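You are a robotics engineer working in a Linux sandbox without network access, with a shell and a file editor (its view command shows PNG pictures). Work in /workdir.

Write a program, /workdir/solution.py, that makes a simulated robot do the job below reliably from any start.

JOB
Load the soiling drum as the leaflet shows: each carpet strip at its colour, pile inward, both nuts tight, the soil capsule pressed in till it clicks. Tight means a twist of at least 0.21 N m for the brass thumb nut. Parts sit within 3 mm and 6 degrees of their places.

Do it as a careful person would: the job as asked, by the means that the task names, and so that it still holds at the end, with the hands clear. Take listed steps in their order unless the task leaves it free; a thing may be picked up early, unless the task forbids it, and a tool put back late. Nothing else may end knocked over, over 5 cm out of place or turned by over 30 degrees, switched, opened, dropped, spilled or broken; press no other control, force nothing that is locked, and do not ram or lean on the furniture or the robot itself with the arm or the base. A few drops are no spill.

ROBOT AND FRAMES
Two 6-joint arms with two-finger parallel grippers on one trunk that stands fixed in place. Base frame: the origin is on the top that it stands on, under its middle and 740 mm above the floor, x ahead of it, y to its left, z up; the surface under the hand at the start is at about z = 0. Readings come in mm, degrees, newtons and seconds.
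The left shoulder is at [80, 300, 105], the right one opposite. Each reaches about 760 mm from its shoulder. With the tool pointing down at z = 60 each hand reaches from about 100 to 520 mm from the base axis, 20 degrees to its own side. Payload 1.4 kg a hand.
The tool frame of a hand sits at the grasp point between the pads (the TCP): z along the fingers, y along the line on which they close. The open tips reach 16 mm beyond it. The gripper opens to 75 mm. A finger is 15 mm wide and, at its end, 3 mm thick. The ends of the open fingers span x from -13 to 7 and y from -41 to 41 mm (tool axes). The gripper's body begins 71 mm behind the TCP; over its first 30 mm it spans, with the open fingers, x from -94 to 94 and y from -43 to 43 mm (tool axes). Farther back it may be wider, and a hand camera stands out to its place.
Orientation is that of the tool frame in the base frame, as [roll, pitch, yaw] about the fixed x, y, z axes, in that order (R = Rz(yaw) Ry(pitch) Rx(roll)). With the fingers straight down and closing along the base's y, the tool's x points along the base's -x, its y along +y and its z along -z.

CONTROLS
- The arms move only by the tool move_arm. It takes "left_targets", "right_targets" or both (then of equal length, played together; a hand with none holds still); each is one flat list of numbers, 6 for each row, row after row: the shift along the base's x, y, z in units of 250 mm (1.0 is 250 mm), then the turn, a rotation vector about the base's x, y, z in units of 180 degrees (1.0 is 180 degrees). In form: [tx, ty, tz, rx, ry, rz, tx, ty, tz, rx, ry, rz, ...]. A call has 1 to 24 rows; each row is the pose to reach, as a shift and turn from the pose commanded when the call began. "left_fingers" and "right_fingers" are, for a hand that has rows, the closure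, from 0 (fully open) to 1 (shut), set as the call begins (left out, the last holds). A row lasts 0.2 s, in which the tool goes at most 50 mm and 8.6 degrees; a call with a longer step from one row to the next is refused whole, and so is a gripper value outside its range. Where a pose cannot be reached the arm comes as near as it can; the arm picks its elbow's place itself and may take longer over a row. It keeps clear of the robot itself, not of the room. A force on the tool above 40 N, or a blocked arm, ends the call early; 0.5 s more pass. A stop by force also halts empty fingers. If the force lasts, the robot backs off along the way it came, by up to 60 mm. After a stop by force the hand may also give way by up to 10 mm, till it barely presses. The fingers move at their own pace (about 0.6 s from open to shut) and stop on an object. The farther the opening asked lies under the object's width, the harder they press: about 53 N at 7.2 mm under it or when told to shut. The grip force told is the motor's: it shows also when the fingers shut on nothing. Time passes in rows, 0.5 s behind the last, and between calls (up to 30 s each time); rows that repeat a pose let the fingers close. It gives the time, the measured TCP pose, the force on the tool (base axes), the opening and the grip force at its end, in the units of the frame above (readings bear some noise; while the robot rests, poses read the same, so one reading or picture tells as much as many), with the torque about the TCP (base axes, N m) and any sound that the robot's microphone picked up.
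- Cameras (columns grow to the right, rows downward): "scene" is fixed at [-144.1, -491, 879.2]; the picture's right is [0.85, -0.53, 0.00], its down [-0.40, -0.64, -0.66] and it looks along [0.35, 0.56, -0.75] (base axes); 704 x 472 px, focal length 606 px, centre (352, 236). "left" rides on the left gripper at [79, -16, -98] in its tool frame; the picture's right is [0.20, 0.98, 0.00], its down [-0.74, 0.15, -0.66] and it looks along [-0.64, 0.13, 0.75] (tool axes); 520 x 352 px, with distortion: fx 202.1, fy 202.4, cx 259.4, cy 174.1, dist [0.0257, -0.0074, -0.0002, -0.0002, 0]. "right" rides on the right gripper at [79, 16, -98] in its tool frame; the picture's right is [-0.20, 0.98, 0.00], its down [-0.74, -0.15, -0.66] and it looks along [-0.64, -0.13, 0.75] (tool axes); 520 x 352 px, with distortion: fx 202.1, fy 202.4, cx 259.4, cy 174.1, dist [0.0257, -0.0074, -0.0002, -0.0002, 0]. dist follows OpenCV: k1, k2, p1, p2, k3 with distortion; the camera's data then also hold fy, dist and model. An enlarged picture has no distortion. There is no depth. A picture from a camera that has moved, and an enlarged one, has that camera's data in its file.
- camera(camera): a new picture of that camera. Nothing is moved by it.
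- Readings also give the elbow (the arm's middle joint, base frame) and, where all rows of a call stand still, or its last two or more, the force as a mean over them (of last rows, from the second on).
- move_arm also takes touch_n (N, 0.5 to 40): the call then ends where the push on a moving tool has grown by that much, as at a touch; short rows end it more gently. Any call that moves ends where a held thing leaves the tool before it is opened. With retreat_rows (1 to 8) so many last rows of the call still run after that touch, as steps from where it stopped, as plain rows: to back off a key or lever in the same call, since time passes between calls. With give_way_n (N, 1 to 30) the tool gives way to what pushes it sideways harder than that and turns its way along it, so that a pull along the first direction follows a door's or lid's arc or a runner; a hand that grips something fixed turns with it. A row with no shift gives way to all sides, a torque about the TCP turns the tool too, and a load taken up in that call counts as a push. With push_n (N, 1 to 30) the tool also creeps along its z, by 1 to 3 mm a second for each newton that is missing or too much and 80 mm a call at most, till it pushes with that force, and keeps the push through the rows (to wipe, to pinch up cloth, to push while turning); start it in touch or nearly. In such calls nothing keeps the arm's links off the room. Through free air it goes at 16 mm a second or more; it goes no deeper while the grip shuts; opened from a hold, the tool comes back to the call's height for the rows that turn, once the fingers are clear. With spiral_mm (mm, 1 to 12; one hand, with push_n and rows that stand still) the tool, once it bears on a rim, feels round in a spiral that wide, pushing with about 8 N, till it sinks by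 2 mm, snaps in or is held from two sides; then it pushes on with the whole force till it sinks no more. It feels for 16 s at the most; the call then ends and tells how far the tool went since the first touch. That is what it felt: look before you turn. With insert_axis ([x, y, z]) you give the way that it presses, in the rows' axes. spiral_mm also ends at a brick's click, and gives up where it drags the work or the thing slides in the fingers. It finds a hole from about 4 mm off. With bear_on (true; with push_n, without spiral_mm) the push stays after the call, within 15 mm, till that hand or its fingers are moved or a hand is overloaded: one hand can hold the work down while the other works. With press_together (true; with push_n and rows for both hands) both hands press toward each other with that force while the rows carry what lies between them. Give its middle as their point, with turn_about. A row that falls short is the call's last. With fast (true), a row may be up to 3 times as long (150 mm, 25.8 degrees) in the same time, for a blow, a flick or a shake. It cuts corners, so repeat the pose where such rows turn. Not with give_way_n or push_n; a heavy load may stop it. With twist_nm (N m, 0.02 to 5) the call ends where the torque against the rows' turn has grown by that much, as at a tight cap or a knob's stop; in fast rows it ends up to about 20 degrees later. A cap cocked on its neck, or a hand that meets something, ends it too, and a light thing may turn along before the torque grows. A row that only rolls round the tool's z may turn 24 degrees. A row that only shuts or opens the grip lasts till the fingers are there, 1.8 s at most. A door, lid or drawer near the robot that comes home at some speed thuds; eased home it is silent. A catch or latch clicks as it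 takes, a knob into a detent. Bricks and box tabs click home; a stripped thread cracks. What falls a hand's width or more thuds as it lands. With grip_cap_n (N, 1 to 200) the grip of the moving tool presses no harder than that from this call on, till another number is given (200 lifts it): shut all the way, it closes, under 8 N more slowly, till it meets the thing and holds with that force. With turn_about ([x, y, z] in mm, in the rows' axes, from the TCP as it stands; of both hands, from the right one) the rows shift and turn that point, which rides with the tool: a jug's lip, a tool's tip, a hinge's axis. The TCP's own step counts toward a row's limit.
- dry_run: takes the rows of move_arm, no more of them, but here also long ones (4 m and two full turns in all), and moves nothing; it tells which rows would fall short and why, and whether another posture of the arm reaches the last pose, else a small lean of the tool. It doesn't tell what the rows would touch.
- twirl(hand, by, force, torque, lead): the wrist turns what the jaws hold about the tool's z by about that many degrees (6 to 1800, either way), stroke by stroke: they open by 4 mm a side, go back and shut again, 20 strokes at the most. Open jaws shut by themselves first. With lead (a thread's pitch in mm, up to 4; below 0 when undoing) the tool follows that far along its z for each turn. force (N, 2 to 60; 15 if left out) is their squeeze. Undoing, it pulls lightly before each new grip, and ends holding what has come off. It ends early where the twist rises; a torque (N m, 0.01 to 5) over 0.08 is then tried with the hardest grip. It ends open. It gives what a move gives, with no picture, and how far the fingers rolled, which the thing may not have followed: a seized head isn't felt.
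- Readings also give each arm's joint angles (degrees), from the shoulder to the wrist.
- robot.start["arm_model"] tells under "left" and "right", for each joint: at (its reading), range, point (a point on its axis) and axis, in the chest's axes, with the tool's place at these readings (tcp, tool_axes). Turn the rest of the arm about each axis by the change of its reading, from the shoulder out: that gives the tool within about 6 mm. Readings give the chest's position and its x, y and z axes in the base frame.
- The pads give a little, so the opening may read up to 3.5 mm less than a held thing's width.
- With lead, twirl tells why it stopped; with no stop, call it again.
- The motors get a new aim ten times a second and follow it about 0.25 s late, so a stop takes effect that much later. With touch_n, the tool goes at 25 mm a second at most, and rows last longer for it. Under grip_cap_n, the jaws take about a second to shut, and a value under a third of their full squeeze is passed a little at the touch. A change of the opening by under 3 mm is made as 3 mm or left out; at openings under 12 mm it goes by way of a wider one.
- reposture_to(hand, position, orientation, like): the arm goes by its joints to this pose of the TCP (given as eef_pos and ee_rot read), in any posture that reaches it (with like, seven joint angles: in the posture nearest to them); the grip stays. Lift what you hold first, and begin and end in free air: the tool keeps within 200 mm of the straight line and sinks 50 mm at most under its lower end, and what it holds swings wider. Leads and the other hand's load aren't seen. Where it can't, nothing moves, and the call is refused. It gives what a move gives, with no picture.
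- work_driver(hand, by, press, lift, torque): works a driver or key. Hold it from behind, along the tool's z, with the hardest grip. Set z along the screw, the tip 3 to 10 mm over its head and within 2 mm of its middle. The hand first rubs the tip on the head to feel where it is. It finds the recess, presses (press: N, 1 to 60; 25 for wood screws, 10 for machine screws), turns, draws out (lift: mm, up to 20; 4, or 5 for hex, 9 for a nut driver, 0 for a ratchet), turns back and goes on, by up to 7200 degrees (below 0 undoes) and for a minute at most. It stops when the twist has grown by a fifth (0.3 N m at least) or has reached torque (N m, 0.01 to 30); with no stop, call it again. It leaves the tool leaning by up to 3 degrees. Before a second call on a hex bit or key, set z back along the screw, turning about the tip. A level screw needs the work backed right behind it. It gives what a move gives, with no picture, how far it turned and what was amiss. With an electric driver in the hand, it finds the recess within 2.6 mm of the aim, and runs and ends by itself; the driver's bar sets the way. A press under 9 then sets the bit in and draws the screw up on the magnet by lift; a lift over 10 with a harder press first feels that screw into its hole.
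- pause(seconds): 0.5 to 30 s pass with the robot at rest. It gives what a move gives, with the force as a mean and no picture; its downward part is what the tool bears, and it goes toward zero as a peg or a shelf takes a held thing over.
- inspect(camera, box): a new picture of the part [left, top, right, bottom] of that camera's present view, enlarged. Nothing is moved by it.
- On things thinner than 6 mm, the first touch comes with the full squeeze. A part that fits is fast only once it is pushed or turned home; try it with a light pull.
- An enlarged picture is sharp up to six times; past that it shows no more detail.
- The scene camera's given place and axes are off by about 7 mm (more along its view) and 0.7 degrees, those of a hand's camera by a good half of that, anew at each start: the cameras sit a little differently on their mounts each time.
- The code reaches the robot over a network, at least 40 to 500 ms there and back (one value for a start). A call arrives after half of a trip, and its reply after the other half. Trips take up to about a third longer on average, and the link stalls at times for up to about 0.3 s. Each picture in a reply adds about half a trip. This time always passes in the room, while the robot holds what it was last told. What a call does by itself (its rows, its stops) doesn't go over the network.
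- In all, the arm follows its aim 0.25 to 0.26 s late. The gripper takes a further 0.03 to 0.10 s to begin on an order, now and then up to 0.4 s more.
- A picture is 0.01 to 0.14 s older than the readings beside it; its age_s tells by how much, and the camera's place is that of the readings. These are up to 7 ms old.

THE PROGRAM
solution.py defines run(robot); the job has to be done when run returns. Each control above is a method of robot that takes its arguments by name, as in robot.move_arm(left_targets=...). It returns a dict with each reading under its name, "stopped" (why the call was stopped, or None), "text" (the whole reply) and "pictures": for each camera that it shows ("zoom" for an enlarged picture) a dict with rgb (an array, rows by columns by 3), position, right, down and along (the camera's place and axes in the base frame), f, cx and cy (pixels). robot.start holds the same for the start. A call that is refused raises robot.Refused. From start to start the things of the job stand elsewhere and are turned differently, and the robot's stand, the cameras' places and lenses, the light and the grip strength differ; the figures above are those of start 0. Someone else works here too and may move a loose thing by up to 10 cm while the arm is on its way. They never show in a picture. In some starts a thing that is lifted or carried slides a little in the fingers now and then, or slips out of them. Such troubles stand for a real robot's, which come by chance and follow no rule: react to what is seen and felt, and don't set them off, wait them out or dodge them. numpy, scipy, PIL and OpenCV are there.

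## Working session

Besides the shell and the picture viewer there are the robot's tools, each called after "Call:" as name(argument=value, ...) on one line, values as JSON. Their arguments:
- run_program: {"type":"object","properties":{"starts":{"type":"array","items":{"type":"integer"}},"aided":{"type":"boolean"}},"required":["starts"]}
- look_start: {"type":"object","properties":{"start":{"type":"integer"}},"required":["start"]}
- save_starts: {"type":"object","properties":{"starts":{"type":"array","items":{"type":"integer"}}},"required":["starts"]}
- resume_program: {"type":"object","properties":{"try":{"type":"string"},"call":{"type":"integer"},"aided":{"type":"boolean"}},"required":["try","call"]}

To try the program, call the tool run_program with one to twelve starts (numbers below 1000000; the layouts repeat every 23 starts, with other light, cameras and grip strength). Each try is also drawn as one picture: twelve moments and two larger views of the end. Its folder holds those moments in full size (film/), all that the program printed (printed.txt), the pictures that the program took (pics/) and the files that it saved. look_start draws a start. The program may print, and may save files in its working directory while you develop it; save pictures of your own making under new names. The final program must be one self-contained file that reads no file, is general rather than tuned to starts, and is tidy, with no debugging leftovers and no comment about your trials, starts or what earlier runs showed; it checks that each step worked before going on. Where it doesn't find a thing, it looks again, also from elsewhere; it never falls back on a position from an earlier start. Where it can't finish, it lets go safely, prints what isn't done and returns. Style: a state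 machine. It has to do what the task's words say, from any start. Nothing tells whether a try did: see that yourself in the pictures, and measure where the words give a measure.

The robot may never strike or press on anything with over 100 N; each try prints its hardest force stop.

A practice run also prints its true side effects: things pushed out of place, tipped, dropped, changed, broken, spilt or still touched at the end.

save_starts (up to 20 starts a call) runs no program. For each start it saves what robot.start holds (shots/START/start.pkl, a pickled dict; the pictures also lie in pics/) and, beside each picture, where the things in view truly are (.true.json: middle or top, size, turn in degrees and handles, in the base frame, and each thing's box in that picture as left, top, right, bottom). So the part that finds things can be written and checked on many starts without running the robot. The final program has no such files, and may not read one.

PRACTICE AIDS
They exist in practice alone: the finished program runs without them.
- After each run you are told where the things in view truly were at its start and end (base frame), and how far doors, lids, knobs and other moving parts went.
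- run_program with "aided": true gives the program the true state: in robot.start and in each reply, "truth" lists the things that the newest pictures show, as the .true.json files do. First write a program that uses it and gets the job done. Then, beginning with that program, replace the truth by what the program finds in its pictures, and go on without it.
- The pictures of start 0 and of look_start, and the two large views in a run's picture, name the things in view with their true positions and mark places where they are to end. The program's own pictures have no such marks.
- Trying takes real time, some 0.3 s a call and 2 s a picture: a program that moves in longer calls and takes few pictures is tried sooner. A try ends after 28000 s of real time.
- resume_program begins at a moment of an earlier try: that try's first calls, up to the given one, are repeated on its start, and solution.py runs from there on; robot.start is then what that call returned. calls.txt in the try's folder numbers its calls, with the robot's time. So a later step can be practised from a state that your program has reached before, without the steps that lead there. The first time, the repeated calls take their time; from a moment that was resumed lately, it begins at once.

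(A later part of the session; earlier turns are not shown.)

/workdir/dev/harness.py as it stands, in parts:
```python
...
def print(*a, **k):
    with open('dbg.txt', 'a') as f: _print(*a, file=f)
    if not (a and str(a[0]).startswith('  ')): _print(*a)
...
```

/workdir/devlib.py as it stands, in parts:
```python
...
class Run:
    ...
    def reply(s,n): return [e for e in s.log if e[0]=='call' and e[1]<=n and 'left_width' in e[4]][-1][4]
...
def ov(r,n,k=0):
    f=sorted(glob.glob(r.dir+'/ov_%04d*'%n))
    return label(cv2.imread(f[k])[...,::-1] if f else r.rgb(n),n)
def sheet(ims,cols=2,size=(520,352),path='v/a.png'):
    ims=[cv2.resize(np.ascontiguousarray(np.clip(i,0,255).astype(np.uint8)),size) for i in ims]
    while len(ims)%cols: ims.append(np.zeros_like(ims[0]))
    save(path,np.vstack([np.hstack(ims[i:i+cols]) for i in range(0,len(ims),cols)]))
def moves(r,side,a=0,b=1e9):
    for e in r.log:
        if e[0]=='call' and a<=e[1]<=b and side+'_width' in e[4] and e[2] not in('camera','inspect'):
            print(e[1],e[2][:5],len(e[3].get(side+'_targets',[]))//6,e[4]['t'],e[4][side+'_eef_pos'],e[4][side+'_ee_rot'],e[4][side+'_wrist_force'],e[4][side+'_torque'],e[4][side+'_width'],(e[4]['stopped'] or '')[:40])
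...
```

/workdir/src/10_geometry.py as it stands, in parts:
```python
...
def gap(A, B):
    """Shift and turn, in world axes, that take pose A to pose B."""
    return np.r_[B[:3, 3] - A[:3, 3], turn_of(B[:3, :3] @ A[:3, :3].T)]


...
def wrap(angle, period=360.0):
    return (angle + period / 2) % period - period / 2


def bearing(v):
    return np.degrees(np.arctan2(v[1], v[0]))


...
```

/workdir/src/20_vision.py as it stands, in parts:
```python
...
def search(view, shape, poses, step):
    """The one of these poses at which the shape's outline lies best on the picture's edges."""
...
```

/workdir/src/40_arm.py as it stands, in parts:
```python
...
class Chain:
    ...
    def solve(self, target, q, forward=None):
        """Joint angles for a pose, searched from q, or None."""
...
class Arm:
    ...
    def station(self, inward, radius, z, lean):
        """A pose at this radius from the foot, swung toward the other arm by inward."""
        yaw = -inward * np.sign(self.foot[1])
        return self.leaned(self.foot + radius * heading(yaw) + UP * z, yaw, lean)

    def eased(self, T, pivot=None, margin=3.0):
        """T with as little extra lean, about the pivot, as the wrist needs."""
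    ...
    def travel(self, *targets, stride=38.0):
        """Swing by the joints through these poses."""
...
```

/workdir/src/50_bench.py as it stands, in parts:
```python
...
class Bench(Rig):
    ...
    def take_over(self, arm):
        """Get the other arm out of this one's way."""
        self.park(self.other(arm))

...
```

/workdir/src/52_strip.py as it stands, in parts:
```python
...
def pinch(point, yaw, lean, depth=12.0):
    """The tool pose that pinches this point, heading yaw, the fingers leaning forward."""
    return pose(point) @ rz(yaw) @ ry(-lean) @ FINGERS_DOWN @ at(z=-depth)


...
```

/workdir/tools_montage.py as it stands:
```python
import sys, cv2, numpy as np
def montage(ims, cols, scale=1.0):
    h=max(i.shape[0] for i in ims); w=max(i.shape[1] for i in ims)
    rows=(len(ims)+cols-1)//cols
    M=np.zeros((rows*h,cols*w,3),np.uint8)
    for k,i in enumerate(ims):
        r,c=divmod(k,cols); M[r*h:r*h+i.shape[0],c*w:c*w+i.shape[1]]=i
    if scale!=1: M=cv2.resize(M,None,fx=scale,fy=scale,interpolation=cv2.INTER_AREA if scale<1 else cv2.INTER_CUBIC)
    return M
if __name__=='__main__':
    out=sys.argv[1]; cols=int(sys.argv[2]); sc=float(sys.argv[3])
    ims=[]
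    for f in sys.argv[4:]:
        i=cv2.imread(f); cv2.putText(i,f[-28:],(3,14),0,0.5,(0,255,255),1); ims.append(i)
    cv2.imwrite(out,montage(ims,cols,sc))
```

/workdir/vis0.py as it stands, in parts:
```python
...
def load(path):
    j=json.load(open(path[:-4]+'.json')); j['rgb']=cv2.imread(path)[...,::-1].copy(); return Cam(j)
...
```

```bash
cd /workdir; python3 - <<'E'
import json,glob
for s in range(23):
    d=json.load(open(glob.glob('shots/%d/pics/*scene.true.json'%s)[0]))
    d=d if isinstance(d,list) else d.get('things',d)
    if s==0: print([t for t in d if 'tumbler' in t['name']])
    out=[]
    for t in d:
        if any(k in t['name'] for k in ('tumbler','nut')):
            out.append([v for k,v in t.items() if k.startswith(('middle','turn'))])
    print(s,out)
E
sed -n 1,60p src/30_things.py
```

```text
[{'name': 'studded tumbler', 'centre': [182.0, -219.0, 19.0], 'size': [57.0, 57.0, 52.0], 'yaw': -75.0, 'tilt': 0, 'foot_top_z': [-7.0, 45.0], 'box': [424, 386, 449, 414]}]
0 [[], [], []]
1 [[], [], []]
2 [[], [], []]
3 [[], [], []]
4 [[], [], []]
5 [[], [], []]
6 [[], [], []]
7 [[], [], []]
8 [[], [], []]
9 [[], [], []]
10 [[], [], []]
11 [[], [], []]
12 [[], [], []]
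13 [[], [], []]
14 [[], [], []]
15 [[], [], []]
16 [[], [], []]
17 [[], [], []]
18 [[], [], []]
19 [[], [], []]
20 [[], [], []]
21 [[], [], []]
22 [[], [], []]
# ---------------------------------------------------------------- the parts' shapes

FLANGE_Z, FLANGE_R, MARK_R = 78.0, 98.0, 85.6
FLOOR_Z, SLOT_R, GUIDE_Z, COLLAR_Z = 6.0, 55.3, 77.0, 81.5
STUD_R, STUD_TOP = 86.5, 122.0
STRIP_LENGTH, RACK_Z = 86.0, 91.0
TUMBLER_Z, CORE_R, BALL_R = 19.3, 16.0, 9.1
BALLS = np.array([UP * TUMBLER_Z + 14.5 * heading(60 * k) + UP * 10.25 * (-1) ** k for k in range(6)])
RING_INNER, RING_OUTER, RING_HEIGHT = 69.7, 79.8, 16.0
LID_R, LID_TOP, KNOB_R, KNOB_TOP = 97.8, 8.5, 18.0, 33.2
LID_Z = FLANGE_Z + RING_HEIGHT
NUT_R, KNURL_Z, NUT_HEIGHT = 13.7, 7.8, 20.0
HEAD_R, HEAD_HEIGHT, SHANK_R, CAPSULE_LENGTH, HOLDER_Z = 13.15, 20.0, 8.9, 60.0, 64.0
RACK = {colour: [at(x, y, RACK_Z) for x in (46, 0, -46)] for colour, y in (("cream", 90), ("red", 0))}


def finger_shape(opening):
    def shape(eye):
        parts = []
        for way in (-1, 1):
            def point(thickness, z):
                return 6, way * (opening / 2 + thickness), z
            parts += [line(point(3.4, 12), point(7.1, -9), (0, -way, 0), DARK, 14),
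                      line(point(8.5, -14), point(12.6, -24), (0, -way, 0), DARK, 8),
                      line(point(1.5, 15.6), point(2.1, 15.6), -UP, DARK, 4)]
        return np.vstack(parts)
    return shape


def drum_outline():
    """The flange's rim and its six marks. The drum's x axis points at a cream mark."""
    parts = [circle(FLANGE_R, FLANGE_Z, ANY, 72)]
    for k in range(6):
        colour = RED if k % 2 else YELLOW
        for way in (-1, 1):
            sides = [line((5 * way, -14.5, 0), (5 * way, 14.5, 0), (-way, 0, 0), colour, 10),
                     line((-3, 17 * way, 0), (3, 17 * way, 0), (0, -way, 0), colour, 4)]
            parts.append(placed(rz(60 * k) @ at(MARK_R, 0, FLANGE_Z), np.vstack(sides)))
    return np.vstack(parts)


DRUM_OUTLINE = drum_outline()


def drum_shape(eye):
    return DRUM_OUTLINE


def ringed_drum_shape(eye):
    """The drum, less what the seal ring hides."""
    points = DRUM_OUTLINE[:, :3]
    shares = np.linspace(0, RING_HEIGHT, 5)[:, None, None] / (eye[2] - FLANGE_Z)
    return DRUM_OUTLINE[norm((points + shares * (eye - points))[..., :2], axis=-1).min(0) > RING_OUTER + 2]


def stud_shape(eye):
    stud = cylinder(eye, 3.0, FLANGE_Z + 6, STUD_TOP - 1, ANY, 8, sides=10)
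    return stud[stud[:, 2] > FLANGE_Z + 6]
```

```bash
cd /workdir; ls runs/027_start107 runs/027_start107/film | head -40 | grep -v "^ov_\|^state"; python3 - <<'E'
from devlib import *
r=Run('027_start107')
moves(r,'right',205,217)
print(r.reply(213)['text'])
r=Run('027_start110')
moves(r,'left',205,213)
E
```

```text
runs/027_start107:
calls.txt
dbg.txt
film
film.png
log.pkl
206 move_ 0 299.2 [253.5, -354.5, 204.1] [176.8, 24.3, 159.8] [-0.2, -0.3, 0.2] [-0.01, 0.01, -0.01] 75.0 
207 move_ 9 301.7 [132.8, -202.8, 173.0] [153.8, 6.7, 128.8] [0.3, 0.8, 1.1] [0.01, 0.02, -0.02] 75.0 
208 move_ 5 303.5 [131.8, -202.5, 172.7] [154.0, 7.0, 129.4] [-1.9, 1.2, 0.6] [-0.02, 0.0, -0.03] 61.9 
209 move_ 6 305.3 [132.1, -196.4, 100.8] [173.9, 11.3, 133.4] [0.5, -0.6, 0.7] [0.02, 0.02, 0.03] 61.9 
211 move_ 3 306.7 [134.3, -196.0, 72.0] [174.4, 11.6, 133.0] [-0.2, 0.6, 0.7] [0.02, 0.02, 0.01] 61.9 
213 move_ 2 307.6 [134.8, -196.2, 69.2] [173.9, 11.4, 132.6] [-1.7, 1.4, -0.7] [-0.05, -0.01, -0.06] 61.9 
214 move_ 2 308.4 [134.9, -196.5, 68.9] [174.1, 11.5, 132.7] [-0.5, -0.1, -0.5] [-0.03, 0.03, 0.02] 61.9 
215 move_ 6 309.2 [134.9, -196.5, 68.9] [174.1, 11.5, 132.7] [0.1, 0.4, 1.0] [-0.05, 0.03, 0.01] 61.9 
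216 pause 0 310.4 [134.9, -196.5, 68.9] [174.1, 11.5, 132.7] [0.5, 0.3, 0.8] [-0.06, 0.0, -0.04] 61.9 
217 move_ 3 311.6 [134.5, -198.4, 96.5] [174.4, 11.6, 132.9] [0.1, 0.2, -0.4] [0.01, 0.0, 0.0] 61.9 
t: 307.6
left_eef_pos: [237.0, 379.1, 202.1]
left_ee_rot: [178.1, 21.5, -160.6]
left_wrist_force: [-0.1, -0.1, -0.1]
left_torque: [0.0, 0.02, -0.02]
left_width: 74.5
left_gripper_force: 0.0
left_joint angles: [-22.8, -23.9, 0.0, 105.5, 76.9, 90.7, -3.2]
left_elbow: [-19.9, 266.0, 345.9]
right_eef_pos: [134.8, -196.2, 69.2]
right_ee_rot: [173.9, 11.4, 132.6]
right_wrist_force: [-1.7, 1.4, -0.7]
right_torque: [-0.05, -0.01, -0.06]
right_width: 61.9
right_gripper_force: 0.1
right_joint angles: [50.7, -39.8, 0.0, 142.2, 73.1, 102.1, 97.0]
right_elbow: [-33.9, -414.8, 308.1]
right hand out of reach, approached as far as the arm can: row 1 (row 1: the arm would meet the robot's body; short by 5.0 mm and 0.0 degrees)
right joints allow a turn about the tool's z of: [0.0, -90.0]
chest position: [-0.0, -0.0, 105.0]
chest axes: [[1.0, 0.0, 0.0], [0.0, 1.0, 0.0], [0.0, 0.0, 1.0]]
205 move_ 5 368.5 [103.4, -176.3, 169.2] [-176.3, 24.7, 145.9] [-0.3, 1.3, -1.0] [-0.01, 0.01, 0.01] 61.8 
206 move_ 5 370.4 [104.6, -179.1, 97.3] [-176.8, 24.8, 145.5] [0.0, -2.6, 0.7] [0.01, 0.04, 0.01] 61.8 
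208 move_ 3 372.5 [105.0, -178.4, 73.7] [-176.5, 24.7, 145.8] [-0.3, -1.6, 0.6] [0.01, 0.01, -0.03] 61.8 
210 move_ 2 374.1 [105.1, -178.4, 72.9] [-176.5, 24.7, 145.9] [-0.3, -0.7, 0.5] [0.02, 0.01, 0.02] 61.8 
211 move_ 2 375.2 [104.9, -178.4, 73.1] [-176.4, 24.7, 145.9] [-0.3, -1.0, 1.1] [0.01, 0.0, -0.02] 61.8 
212 move_ 7 376.3 [104.9, -178.4, 73.1] [-176.4, 24.7, 145.9] [-1.0, -1.1, 0.7] [0.0, -0.02, 0.01] 61.8 
213 pause 0 377.7 [105.0, -178.4, 73.1] [-176.4, 24.7, 145.9] [-0.1, -1.3, 0.4] [0.03, 0.01, 0.01] 61.8 
```

```bash
cd /workdir; python3 - <<'E'
import json,glob
for s in range(23):
    d=json.load(open(glob.glob('shots/%d/pics/*scene.true.json'%s)[0]))
    d=d if isinstance(d,list) else d.get('things',d)
    out=[]
    for t in d:
        if any(k in t['name'] for k in ('tumbler','nut')):
            out.append((t['centre'][:2],t['yaw']))
    print(s,out)
E
```

```text
0 [([182.0, -219.0], -75.0), ([187.0, -66.0], -84.0), ([127.0, -92.0], -62.0)]
1 [([125.0, -109.0], -118.0), ([138.0, 39.0], -102.0), ([239.0, -129.0], -107.0)]
2 [([121.0, -130.0], -123.0), ([157.0, 48.0], -60.0), ([207.0, -136.0], -109.0)]
3 [([190.0, -215.0], -87.0), ([117.0, -29.0], -75.0), ([168.0, -89.0], -63.0)]
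4 [([141.0, -91.0], -87.0), ([209.0, -22.0], -74.0), ([204.0, -114.0], -95.0)]
5 [([167.0, -215.0], -61.0), ([94.0, 19.0], -66.0), ([234.0, -78.0], -106.0)]
6 [([136.0, -100.0], -82.0), ([104.0, 48.0], -102.0), ([230.0, -39.0], -104.0)]
7 [([208.0, -232.0], -100.0), ([156.0, -22.0], -83.0), ([114.0, -83.0], -89.0)]
8 [([129.0, -173.0], -121.0), ([203.0, -82.0], -66.0), ([114.0, -51.0], -65.0)]
9 [([84.0, -112.0], -71.0), ([140.0, 25.0], -106.0), ([121.0, -41.0], -110.0)]
10 [([115.0, -108.0], -79.0), ([192.0, -60.0], -55.0), ([206.0, -115.0], -90.0)]
11 [([213.0, -250.0], -82.0), ([168.0, -65.0], -77.0), ([109.0, -127.0], -85.0)]
12 [([185.0, -249.0], -61.0), ([179.0, -65.0], -74.0), ([87.0, -115.0], -57.0)]
13 [([128.0, -149.0], -94.0), ([146.0, 29.0], -86.0), ([208.0, -58.0], -92.0)]
14 [([163.0, -220.0], -116.0), ([89.0, 2.0], -67.0), ([228.0, -72.0], -125.0)]
15 [([138.0, -210.0], -88.0), ([129.0, -18.0], -54.0), ([232.0, -174.0], -112.0)]
16 [([126.0, -91.0], -128.0), ([213.0, -24.0], -116.0), ([224.0, -130.0], -95.0)]
17 [([186.0, -214.0], -90.0), ([185.0, -68.0], -109.0), ([87.0, -45.0], -72.0)]
18 [([112.0, -163.0], -83.0), ([93.0, 34.0], -75.0), ([203.0, -28.0], -123.0)]
19 [([149.0, -141.0], -74.0), ([226.0, -93.0], -76.0), ([183.0, -34.0], -110.0)]
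20 [([125.0, -185.0], -99.0), ([200.0, -58.0], -106.0), ([147.0, -90.0], -51.0)]
21 [([137.0, -224.0], -91.0), ([156.0, -25.0], -57.0), ([108.0, -109.0], -98.0)]
22 [([208.0, -227.0], -63.0), ([126.0, 26.0], -94.0), ([139.0, -116.0], -106.0)]
```

View /workdir/runs/027_start107/film.png

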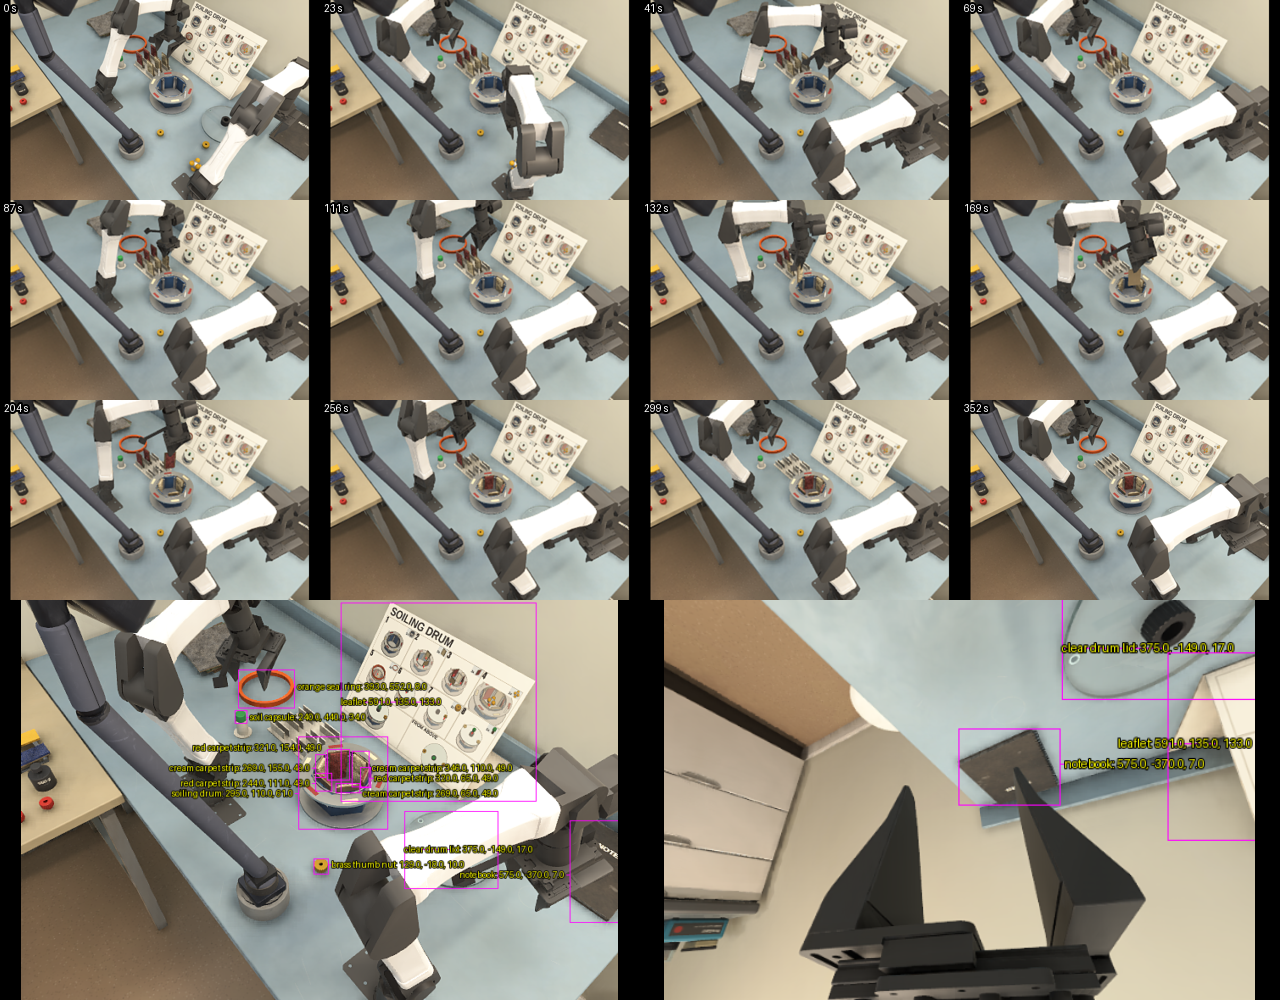

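```bash
cd /workdir; cat build.py; ls dev; cat > dev/dry.py <<'E'
def main(job):
    b=job.bench; R=b.robot._r
    def dry(arm,poses):
        rows=np.array([gap(arm.reading,T) for T in poses])/([250.]*3+[180.]*3)
        return R.dry_run(**{arm.side+'_targets':rows.ravel().tolist()})
    for arm,yaw,lean in((b.right,-47,11),(b.left,-34,25)):
        o=dry(arm,[pinch((125,-190,z),yaw,lean,0) for z in (170,140,110,90,80,70,60,50,40,30)])
        print(o)
    o=dry(b.right,[pinch((250,-190,z),0,10,0) for z in (170,140,110,90,80,70,60,50,40,30)])
    print(o)
E
python3 build.py dry 'runs/027_start107/state_0205_*'
```

```text
"""build.py [main file] [resume state]  -> solution.py (dev);  build.py final -> clean file"""
import sys,glob,re
src='\n\n'.join(open(f).read() for f in sorted(glob.glob('/workdir/src/[0-9]*.py')))
if sys.argv[1]=='final':
    src=''.join(l for l in src.splitlines(True) if not re.match(r'\s*(dbg|snap)\(',l))
    open(sys.argv[2] if len(sys.argv)>2 else '/workdir/solution.py','w').write(src)
else:
    res=None
    if len(sys.argv)>2:
        res=glob.glob('/workdir/'+sys.argv[2]); assert len(res)==1,res; res=res[0]; print(res)
    open('/workdir/solution.py','w').write(src+'\n\nRESUME=%r\n'%res+open('/workdir/dev/harness.py').read()+'\n'+open('/workdir/dev/'+sys.argv[1]+'.py').read())
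compile(open('/workdir/solution.py').read(),'s','exec')
all.py
edit.py
harness.py
m1.py
m2.py
m3.py
m4.py
m5.py
m6.py
m7.py
/workdir/runs/027_start107/state_0205_pick.pkl
```

Call:
resume_program(try="027_start107", call=205)

```text
start 107: the program ran to its end; ended at 297 s after 3 calls; force stops 0; side effects: none; picture: runs/028_start107/film.png
truly, at the start (base frame, mm): cream carpet strip middle [312.0, 285.0, 48.0], turned -90.0 degrees; red carpet strip middle [312.0, 375.0, 48.0], turned -90.0 degrees; cream carpet strip middle [358.0, 285.0, 48.0], turned -90.0 degrees; red carpet strip middle [358.0, 375.0, 48.0], turned -90.0 degrees; cream carpet strip middle [404.0, 285.0, 48.0], turned -90.0 degrees; red carpet strip middle [404.0, 375.0, 48.0], turned -90.0 degrees; studded tumbler middle [138.0, -210.0, 19.0], turned -88.0 degrees; orange seal ring middle [393.0, 552.0, 8.0], turned -96.0 degrees; clear drum lid middle [375.0, -149.0, 17.0], turned -92.0 degrees; brass thumb nut middle [129.0, -18.0, 10.0], turned -54.0 degrees; brass thumb nut middle [232.0, -174.0, 10.0], turned -112.0 degrees; soil capsule middle [240.0, 440.0, 34.0], turned -90.0 degrees; notebook middle [575.0, -370.0, 7.0], turned -86.0 degrees; soiling drum middle [295.0, 110.0, 61.0], turned -90.0 degrees; leaflet middle [591.0, 135.0, 133.0], turned -90.0 degrees
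truly, at the end (base frame, mm): cream carpet strip middle [269.0, 65.0, 49.0], turned 150.0 degrees; red carpet strip middle [244.0, 111.0, 49.0], turned 90.0 degrees; cream carpet strip middle [269.0, 155.0, 49.0], turned 30.0 degrees; red carpet strip middle [320.0, 65.0, 49.0], turned -150.0 degrees; cream carpet strip middle [346.0, 110.0, 49.0], turned -90.0 degrees; red carpet strip middle [321.0, 154.0, 49.0], turned -30.0 degrees; studded tumbler middle [138.0, -210.0, 19.0], turned -88.0 degrees; orange seal ring middle [393.0, 552.0, 8.0], turned -96.0 degrees; clear drum lid middle [375.0, -149.0, 17.0], turned -92.0 degrees; brass thumb nut middle [129.0, -18.0, 10.0], turned -54.0 degrees; brass thumb nut middle [232.0, -174.0, 10.0], turned -112.0 degrees; soil capsule middle [240.0, 440.0, 34.0], turned -90.0 degrees; soiling drum middle [295.0, 110.0, 61.0], turned -90.0 degrees; notebook middle [575.0, -370.0, 7.0], turned -86.0 degrees; leaflet middle [591.0, 135.0, 133.0], turned -90.0 degrees
{'stopped': None, 'text': 'right hand would fall short: row 1, 2, 6, 7, 8, 9, 10 (row 1: joint 4 at its end (1 is at the shoulder); short by 96.0 mm and 14.0 degrees; no clear posture reaches the last pose from here)', 'right hand would fall short': 'row 1, 2, 6, 7, 8, 9, 10 (row 1: joint 4 at its end (1 is at the shoulder); short by 96.0 mm and 14.0 degrees; no clear posture reaches the last pose from here)', 'pictures': {}}
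{'stopped': None, 'text': 'left hand would fall short: row 1, 6, 7, 8, 9, 10 (row 1: joint 4 at its end (1 is at the shoulder); short by 24.0 mm and 1.0 degrees; no clear posture reaches the last pose from here)', 'left hand would fall short': 'row 1, 6, 7, 8, 9, 10 (row 1: joint 4 at its end (1 is at the shoulder); short by 24.0 mm and 1.0 degrees; no clear posture reaches the last pose from here)', 'pictures': {}}
{'stopped': None, 'text': 'every row is in reach', 'every row is in reach': '', 'pictures': {}}
real 1 s cpu 1 s calls 205 robot 0 s
```

```bash
cd /workdir; cat > dev/dry.py <<'E'
def main(job):
    b=job.bench; R=b.robot._r
    def dry(arm,poses):
        rows=np.array([gap(arm.reading,T) for T in poses])/([250.]*3+[180.]*3)
        return R.dry_run(**{arm.side+'_targets':rows.ravel().tolist()})['text']
    out=[]
    for arm in (b.right,b.left):
        b.take_over(arm)
        arm.travel(arm.eased(arm.station(60,200,170,15)))
        for xy in ((138,-210),(125,-185),(137,-224),(112,-163),(84,-112),(163,-220)):
            for yaw in range(-150,181,30):
                for lean in (0,12,23,35):
                    P=[pinch((*xy,z),yaw,lean,0) for z in (100,90,80,70,60,50,40,30)]
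                    q=arm.chain.home.copy(); az=bearing(P[0][:3,3]-arm.root); q[0]+=az*arm.chain.axes[0,2]; q[5]+=wrap(yaw-az)*np.sign(arm.chain.axes[5,2])
                    q=arm.chain.solve(P[-2],q); lo,hi=arm.chain.limits.T
                    if q is None or (q<lo).any() or (q>hi).any(): continue
                    t=dry(arm,P)
                    out.append((arm.side,xy,yaw,lean,q,t))
    _pk.dump(out,open('dry.pkl','wb'))
E
python3 build.py dry 'runs/027_start107/state_0205_*'
```

```text
/workdir/runs/027_start107/state_0205_pick.pkl
```

Call:
resume_program(try="027_start107", call=205)

```text
start 107: the program ran to its end; ended at 331 s after 291 calls; force stops 0; side effects: none; picture: runs/029_start107/film.png
truly, at the start (base frame, mm): cream carpet strip middle [312.0, 285.0, 48.0], turned -90.0 degrees; red carpet strip middle [312.0, 375.0, 48.0], turned -90.0 degrees; cream carpet strip middle [358.0, 285.0, 48.0], turned -90.0 degrees; red carpet strip middle [358.0, 375.0, 48.0], turned -90.0 degrees; cream carpet strip middle [404.0, 285.0, 48.0], turned -90.0 degrees; red carpet strip middle [404.0, 375.0, 48.0], turned -90.0 degrees; studded tumbler middle [138.0, -210.0, 19.0], turned -88.0 degrees; orange seal ring middle [393.0, 552.0, 8.0], turned -96.0 degrees; clear drum lid middle [375.0, -149.0, 17.0], turned -92.0 degrees; brass thumb nut middle [129.0, -18.0, 10.0], turned -54.0 degrees; brass thumb nut middle [232.0, -174.0, 10.0], turned -112.0 degrees; soil capsule middle [240.0, 440.0, 34.0], turned -90.0 degrees; notebook middle [575.0, -370.0, 7.0], turned -86.0 degrees; soiling drum middle [295.0, 110.0, 61.0], turned -90.0 degrees; leaflet middle [591.0, 135.0, 133.0], turned -90.0 degrees
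truly, at the end (base frame, mm): cream carpet strip middle [269.0, 65.0, 49.0], turned 150.0 degrees; red carpet strip middle [244.0, 111.0, 49.0], turned 90.0 degrees; cream carpet strip middle [269.0, 155.0, 49.0], turned 30.0 degrees; red carpet strip middle [320.0, 65.0, 49.0], turned -150.0 degrees; cream carpet strip middle [346.0, 110.0, 49.0], turned -90.0 degrees; red carpet strip middle [321.0, 154.0, 49.0], turned -30.0 degrees; studded tumbler middle [138.0, -210.0, 19.0], turned -88.0 degrees; orange seal ring middle [393.0, 552.0, 8.0], turned -96.0 degrees; clear drum lid middle [375.0, -149.0, 17.0], turned -92.0 degrees; brass thumb nut middle [129.0, -18.0, 10.0], turned -54.0 degrees; brass thumb nut middle [232.0, -174.0, 10.0], turned -112.0 degrees; soil capsule middle [240.0, 440.0, 34.0], turned -90.0 degrees; soiling drum middle [295.0, 110.0, 61.0], turned -90.0 degrees; notebook middle [575.0, -370.0, 7.0], turned -86.0 degrees; leaflet middle [591.0, 135.0, 133.0], turned -90.0 degrees
real 98 s cpu 4 s calls 209 robot 321 s
```

```bash
cd /workdir; python3 - <<'E'
import pickle,re,glob
o=pickle.load(open(sorted(glob.glob('runs/0*_start107/dry.pkl'))[-1],'rb'))
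from collections import defaultdict
D=defaultdict(dict)
for side,xy,yaw,lean,q,t in o:
    m=re.search(r'short: row ([\d, ]+) \(row \d+: (.*?);',t)
    if not m: s='ok'
    else:
        rows=[int(x) for x in m.group(1).split(',')]
        w=m.group(2); w='B' if 'body' in w else 'O' if 'other' in w else 'J'+w[6] if w.startswith('joint') else w[:12]
        k=8
        while k in rows: k-=1
        s='%s%s'%(w,110-10*k if k else 'X')
    D[(side,xy)][(yaw,lean)]=s
for k,d in D.items():
    print(k)
    ys=sorted({y for y,l in d})
    print('    '+''.join('%7d'%y for y in ys))
    for l in (0,12,23,35): print('%4d'%l+''.join('%7s'%d.get((y,l),'') for y in ys))
E
```

```text
('right', (138, -210))
        -60    -30      0     30     60     90    120    150    180
   0     BX    B90     ok    B40    B90    B80    B90   B100     BX
  12   B100   B100    B60    B60     BX    B80   B100   B100       
  23          B100    B80    B80     BX    B80   B100    B90       
  35          B100   B100   B100     BX    B90     BX              
('right', (125, -185))
        -60    -30      0     30     60     90    120    150    180
   0   B100    B80     ok     ok    B80    B80    B80    B80   B100
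  12    B80    B80     ok     ok   B100    B90    B80    B80    B80
  23           B80    B70     ok     BX     BX    B80    B80       
  35                  B80     ok     BX     BX    B90              
('right', (137, -224))
        -90    -60    -30      0     30     60     90    120    150    180
   0     BX     BX     BX     ok    B70   B100    B80     BX     BX     BX
  12            BX     BX    B80    B90     BX    B90     BX     BX       
  23                   BX    B90   B100     BX   B100     BX              
  35                   BX   B100     BX     BX   B100     BX              
('right', (112, -163))
        -60    -30      0     30     60     90    120    150    180
   0    B90    B80     ok     ok     ok    B60    B80    B80    B70
  12           B80    B40     ok    B70    B90    B70    B80    B70
  23           B80    B50     ok   B100     BX    B70    B80       
  35                  B50     ok     BX     BX    B70    B80       
('right', (84, -112))
       -150    -30      0     30     60     90    120    150    180
   0     ok     ok     ok     ok     ok    B50     ok    B40     ok
  12            ok     ok     ok     ok     ok     ok     ok     ok
  23                   ok     ok     ok    B80     ok     ok     ok
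  35                   ok     ok     ok     BX     ok     ok       
('right', (163, -220))
        -90    -60    -30      0     30     60     90    120    150
   0     BX    B70     ok     ok    B70    B80     ok    B60    B90
  12           B60    B70     ok    B90   B100     ok    B70    B80
  23           B50    B80     ok     BX     BX    B70    B80       
  35                  B90    B40     BX     BX    B90    B80       
('left', (138, -210))
       -150   -120    -90    -60    -30
   0                                   
  12                                   
  23    J4X    B60   O100   O100the arm can'X
  35     ok    B70    B80    B80    O70
('left', (125, -185))
       -150   -120    -90    -60    -30      0     30    180
   0                                      J430   J450    J4X
  12    J4X   J440    J4X   J490   J480   J430           J4X
  23    O50     ok    B80    B80    B80   J430              
  35     ok     ok    B70    B80    B70    J4X              
('left', (137, -224))
       -150   -120    -90    -60    -30
   0                                   
  12                                   
  23       the arm can'X     OX     OX     OX
  35   J430    B80    B80   O100     OX
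('left', (112, -163))
       -150   -120    -90    -60    -30      0     30    180
   0    J4X                         J4X   J430     ok    B70
  12    O40     ok    B50    B80    B80   J440   J430   J460
  23     ok     ok    B40    B70    B80    B50          J460
  35     ok     ok     ok    B70    B70     OX              
('left', (84, -112))
       -150   -120    -90    -60    -30      0     30    150    180
   0     ok     ok     ok     ok     ok     ok     ok    B40     ok
  12     ok     ok     ok     ok     ok     ok     ok            ok
  23     ok     ok     ok   B100     BX     BX                   ok
  35     ok     ok     ok     BX     BX     BX                   ok
('left', (163, -220))
       -150   -120    -90    -60    -30
   0                                   
  12                                   
  23       the arm can'40    O70   O100    J4X
  35   J430     ok    O40    B40    O80
```

```bash
cd /workdir; for s in 101 110 111 105 106 114 108 109 104; do echo "== $s"; grep -B6 -A7 "no longer where" runs/027_start$s/dbg.txt | grep -v "== " | cut -c1-130; done 2>/dev/null | head -120
```

```text
== 101
  [241 339s] fit seal ring [386.67 503.58  -0.34   0.56  -0.32  -0.6 ] [-0.35 -0.26 -0.34] 115 0.96
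  [245 345s] fit seal ring [388.81 502.9    1.08  -0.09  -0.01  -2.3 ] [ 2.15 -0.66  1.08] 54 0.45
  [247 346s] fit seal ring [387.36 502.34   1.46   0.51  -0.34  -7.46] [-1.43 -0.62  1.46] 36 0.3
seal ring, pick: it is no longer where it was
  [254 356s] fit seal ring [388.27 505.15   0.65   0.54  -0.24  -3.59] [-0.63 -0.52  0.65] 81 0.68
  [258 361s] fit seal ring [386.53 506.37   1.34  -0.05  -0.08  -2.01] [-1.82  1.1   1.34] 52 0.43
  [260 362s] fit seal ring [385.96 508.55   1.77   0.1   -0.32  -1.59] [-0.64  2.16  1.77] 46 0.38
seal ring, pick: it is no longer where it was
  [267 370s] fit seal ring [390.97 506.71   0.92   0.03   0.     3.16] [1.78 0.81 0.92] 62 0.52
  [271 376s] fit seal ring [387.38 505.58   1.34  -0.08  -0.09   4.97] [-3.65 -0.93  1.34] 52 0.43
  [273 378s] fit seal ring [386.76 505.36   1.7    0.08  -0.3    5.08] [-0.63 -0.17  1.7 ] 49 0.43
  [277 383s] take seal ring 9.4 [-0.81 -0.41 -0.76 -0.02  0.24  0.25]
== 110
  [325 558s] check [ 1.48  3.62 -0.92 -0.09  0.14 13.74] 54 0.96
  [331 566s] fit seal ring [369.5  517.46  -0.37   0.59  -0.34  -0.36] [-0.47 -0.36 -0.37] 116 0.97
  [335 575s] fit seal ring [387.5  534.46  -0.05  -0.01   0.    -0.36] [17.89 17.11 -0.05] 1 0.01
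seal ring, pick: it is no longer where it was
  [342 584s] fit seal ring [461.07 552.57   0.58   0.64  -0.41   0.01] [-1.39 -1.18  0.58] 116 0.97
  [346 593s] fit seal ring [458.17 552.26   1.75   0.32  -0.18  -0.07] [-2.9  -0.31  1.75] 105 0.88
  [348 595s] fit seal ring [458.76 552.27   2.28   0.54  -0.34  -1.59] [0.59 0.01 2.28] 101 0.86
  [352 602s] take seal ring 9.6 [-0.19 -0.45  0.59  0.02 -0.03 -0.29]
== 111
  [236 337s] check [ 0.44  0.35 -0.97 -0.33  0.14 12.98] 44 0.8
  [242 343s] fit seal ring [446.13 548.73  -0.2    0.48  -0.41  -0.36] [-0.32 -0.33 -0.2 ] 116 0.97
  [246 350s] fit seal ring [447.46 549.44   1.33  -0.07  -0.05   1.42] [1.33 0.72 1.33] 49 0.41
seal ring, pick: it is no longer where it was
  [253 358s] fit seal ring [445.99 546.97   0.77   0.84  -0.43   0.14] [-1.31 -1.02  0.77] 114 0.95
  [257 365s] fit seal ring [447.23 546.15   1.37   0.54  -0.32   4.  ] [ 1.24 -0.82  1.37] 65 0.54
  [259 366s] fit seal ring [446.73 546.41   2.64   0.62  -0.34   6.06] [-0.49  0.29  2.64] 103 0.86
  [264 373s] take seal ring 9.9 [-0.32 -0.29 -2.04 -0.04  0.21  0.01]
== 105
  [278 452s] check [ 0.54  0.28 -1.28  0.05  0.21 -0.  ] 0.6477272727272727
  [284 461s] fit lid [ 345.82 -147.78    1.93   -0.11    0.34   -2.82] [-6.4  -2.19  1.93] 213 0.92 1.0
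  [288 468s] fit lid [ 348.59 -148.55    3.01   -0.19    0.22   -3.  ] [ 2.81 -0.64  1.09] 172 0.88 1.0
lid, pick: it is no longer where it was
  [297 479s] fit lid [ 416.21 -197.91    1.36   -0.66    0.34   -3.41] [-4.74 -0.83  1.36] 218 0.94 1.0
  [301 486s] fit lid [ 416.55 -196.77    1.63   -0.38    0.19   -3.3 ] [0.27 1.16 0.27] 171 0.88 1.0
  [303 488s] fit lid [ 416.33 -196.39    1.41   -0.4     0.08   -3.3 ] [-0.25  0.37 -0.22] 169 0.83 1.0
  [307 494s] take lid 35.4 [ 0.37  0.26 -0.26 -0.49 -0.37 -0.01]
== 106
  [437 735s] drum left [-0.31 -0.57  0.01 -0.17 -0.06  0.04] 195 0.56 0.17
  [438 735s] nut [ -0.59   0.7  101.77   0.31   0.76  -0.  ] 0.77
  [442 740s] fit thumb nut 2 [225.61 -62.53   0.63  -0.14  -0.1   -0.09] [-2.67  5.91  0.63] 69 0.75
  [446 747s] fit thumb nut 2 [211.2  -71.51   0.     0.     0.    -0.09] [-14.4  -9.    0. ] 0 0.0
thumb nut 2, pick: it is no longer where it was
  [453 756s] fit thumb nut 2 [271.85 -24.69   0.5   -0.    -0.     0.2 ] [-3.33  3.41  0.5 ] 73 0.79
  [457 763s] fit thumb nut 2 [271.86 -25.99   0.76  -0.05   0.07   0.2 ] [ 0.   -1.3   0.76] 74 0.8
  [459 765s] fit thumb nut 2 [270.47 -27.06   0.99  -0.07   0.34   0.19] [-1.39 -1.07  0.99] 76 0.83
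  [465 774s] take thumb nut 2 26.5 [-0.98  0.81  0.4   0.18  0.31  0.34]
== 114
  [404 696s] drum left [ 0.08 -0.95  0.19 -0.32 -0.06 -0.08] 184 0.53 0.18
  [405 696s] nut [ -1.13   1.32 103.29   0.03   0.63   0.  ] 0.87
  [409 701s] fit thumb nut 2 [ 151.24 -110.32    0.46   -0.08   -0.01   -0.05] [-0.62  5.29  0.46] 71 0.77
  [413 709s] fit thumb nut 2 [ 138.63 -122.91    0.      0.      0.     -0.05] [-12.6 -12.6   0. ] 0 0.0
thumb nut 2, pick: it is no longer where it was
  [420 718s] fit thumb nut 2 [177.73 -40.23   0.8   -0.1   -0.01   3.67] [-1.    3.18  0.8 ] 63 0.68
  [424 724s] fit thumb nut 2 [178.44 -41.85   0.91  -0.05  -0.02   3.62] [ 0.6  -1.66  0.91] 68 0.74
  [426 726s] fit thumb nut 2 [177.37 -40.56   2.84   0.22   0.26   3.45] [-0.99  1.36  2.84] 83 0.9
  [429 731s] take thumb nut 2 25.3 [ 0.02 -0.27 -1.81 -0.04 -0.22 -0.1 ]
== 108
== 109
== 104
```

```bash
cd /workdir; awk '/== find seal ring/{f=1} f' runs/027_start111/dbg.txt | grep -v '] stopped' | cut -c1-130 | sed -n 8,45p; rm -f v/a.png; python3 - <<'E'
from devlib import *
r=Run('027_start101'); r2=Run('027_start111')
sheet([ov(r,245),ov(r,247),ov(r2,246),ov(r2,259)])
E
```

```text
  [253 358s] fit seal ring [445.99 546.97   0.77   0.84  -0.43   0.14] [-1.31 -1.02  0.77] 114 0.95
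  [253 358s] == pick seal ring
  [257 365s] fit seal ring [447.23 546.15   1.37   0.54  -0.32   4.  ] [ 1.24 -0.82  1.37] 65 0.54
  [259 366s] fit seal ring [446.73 546.41   2.64   0.62  -0.34   6.06] [-0.49  0.29  2.64] 103 0.86
  [264 373s] take seal ring 9.9 [-0.32 -0.29 -2.04 -0.04  0.21  0.01]
  [265 374s] == place seal ring
  [268 380s] drum left [ 0.72 -0.41  0.12 -0.03 -0.07 -0.11] 180 0.85 0.16
  [269 380s] held [ 2.97 -2.71  2.7   0.9  -0.77  0.  ] 0.74 0.4177479912497311 9.9
  [275 386s] drum left [ 0.85  0.04  0.18 -0.01  0.01  0.23] 155 0.69 0.17
  [276 386s] held [ 0.1   0.05 -0.   -0.15 -0.08  0.  ] 0.73 0.40514987700578475 9.9
  [279 389s] aim [  0.17   0.21  87.01  -0.04  -0.2  -46.31]
  [280 391s] lag 4.131756026933559 [-0.7  0.1  1.9]
  [282 394s] == check seal ring
  [285 397s] drum left [-3.18  2.09 -0.3   1.81  1.42 -0.06] 61 0.54 0.4
  [286 397s] drum left [-3.23  2.5  -0.38  2.4   1.44  0.23] 61 0.54 0.42
seal ring, check: the drum is not seen clearly
  [286 397s] == recover seal ring
  [288 401s] == check seal ring
  [290 402s] drum left [-3.59  2.02 -0.15  1.97  1.57 -0.11] 63 0.56 0.5
  [291 402s] drum left [-0.47  0.09 -5.7   0.55 -0.1  -0.38] 55 0.47 0.65
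seal ring, check: the drum is not seen clearly
  [291 402s] == recover seal ring
  [293 405s] == check seal ring
  [295 406s] drum left [-4.02  2.05 -0.45  2.57  1.38  0.32] 65 0.57 0.54
  [296 406s] drum left [-2.36 -3.93 -4.87 -2.76 -0.28 -0.22] 65 0.58 0.51
seal ring, check: the drum is not seen clearly
  [296 406s] == recover seal ring
  [298 409s] == check seal ring
  [300 410s] drum left [-4.37  1.14 -0.09  1.7   1.59 -0.25] 60 0.53 0.35
  [301 410s] drum left [-4.51  0.16 -0.65  0.06  1.14 -0.44] 64 0.57 0.49
seal ring, check: the drum is not seen clearly
  [301 410s] == recover seal ring
  [303 414s] == check seal ring
  [305 415s] drum left [-1.59  0.65 -0.29  0.39  0.62 -0.56] 88 0.81 0.32
  [305 415s] check [-2.18  1.    1.28 -0.66 -1.74  0.  ] 0.7710843373493976
seal ring, check: it is not in its place
  [305 415s] == find seal ring
  [317 427s] fit seal ring [412.96  83.18  -0.04  -0.01  -0.02  -0.  ] [ 5.87  7.19 -0.04] 9 0.08
```

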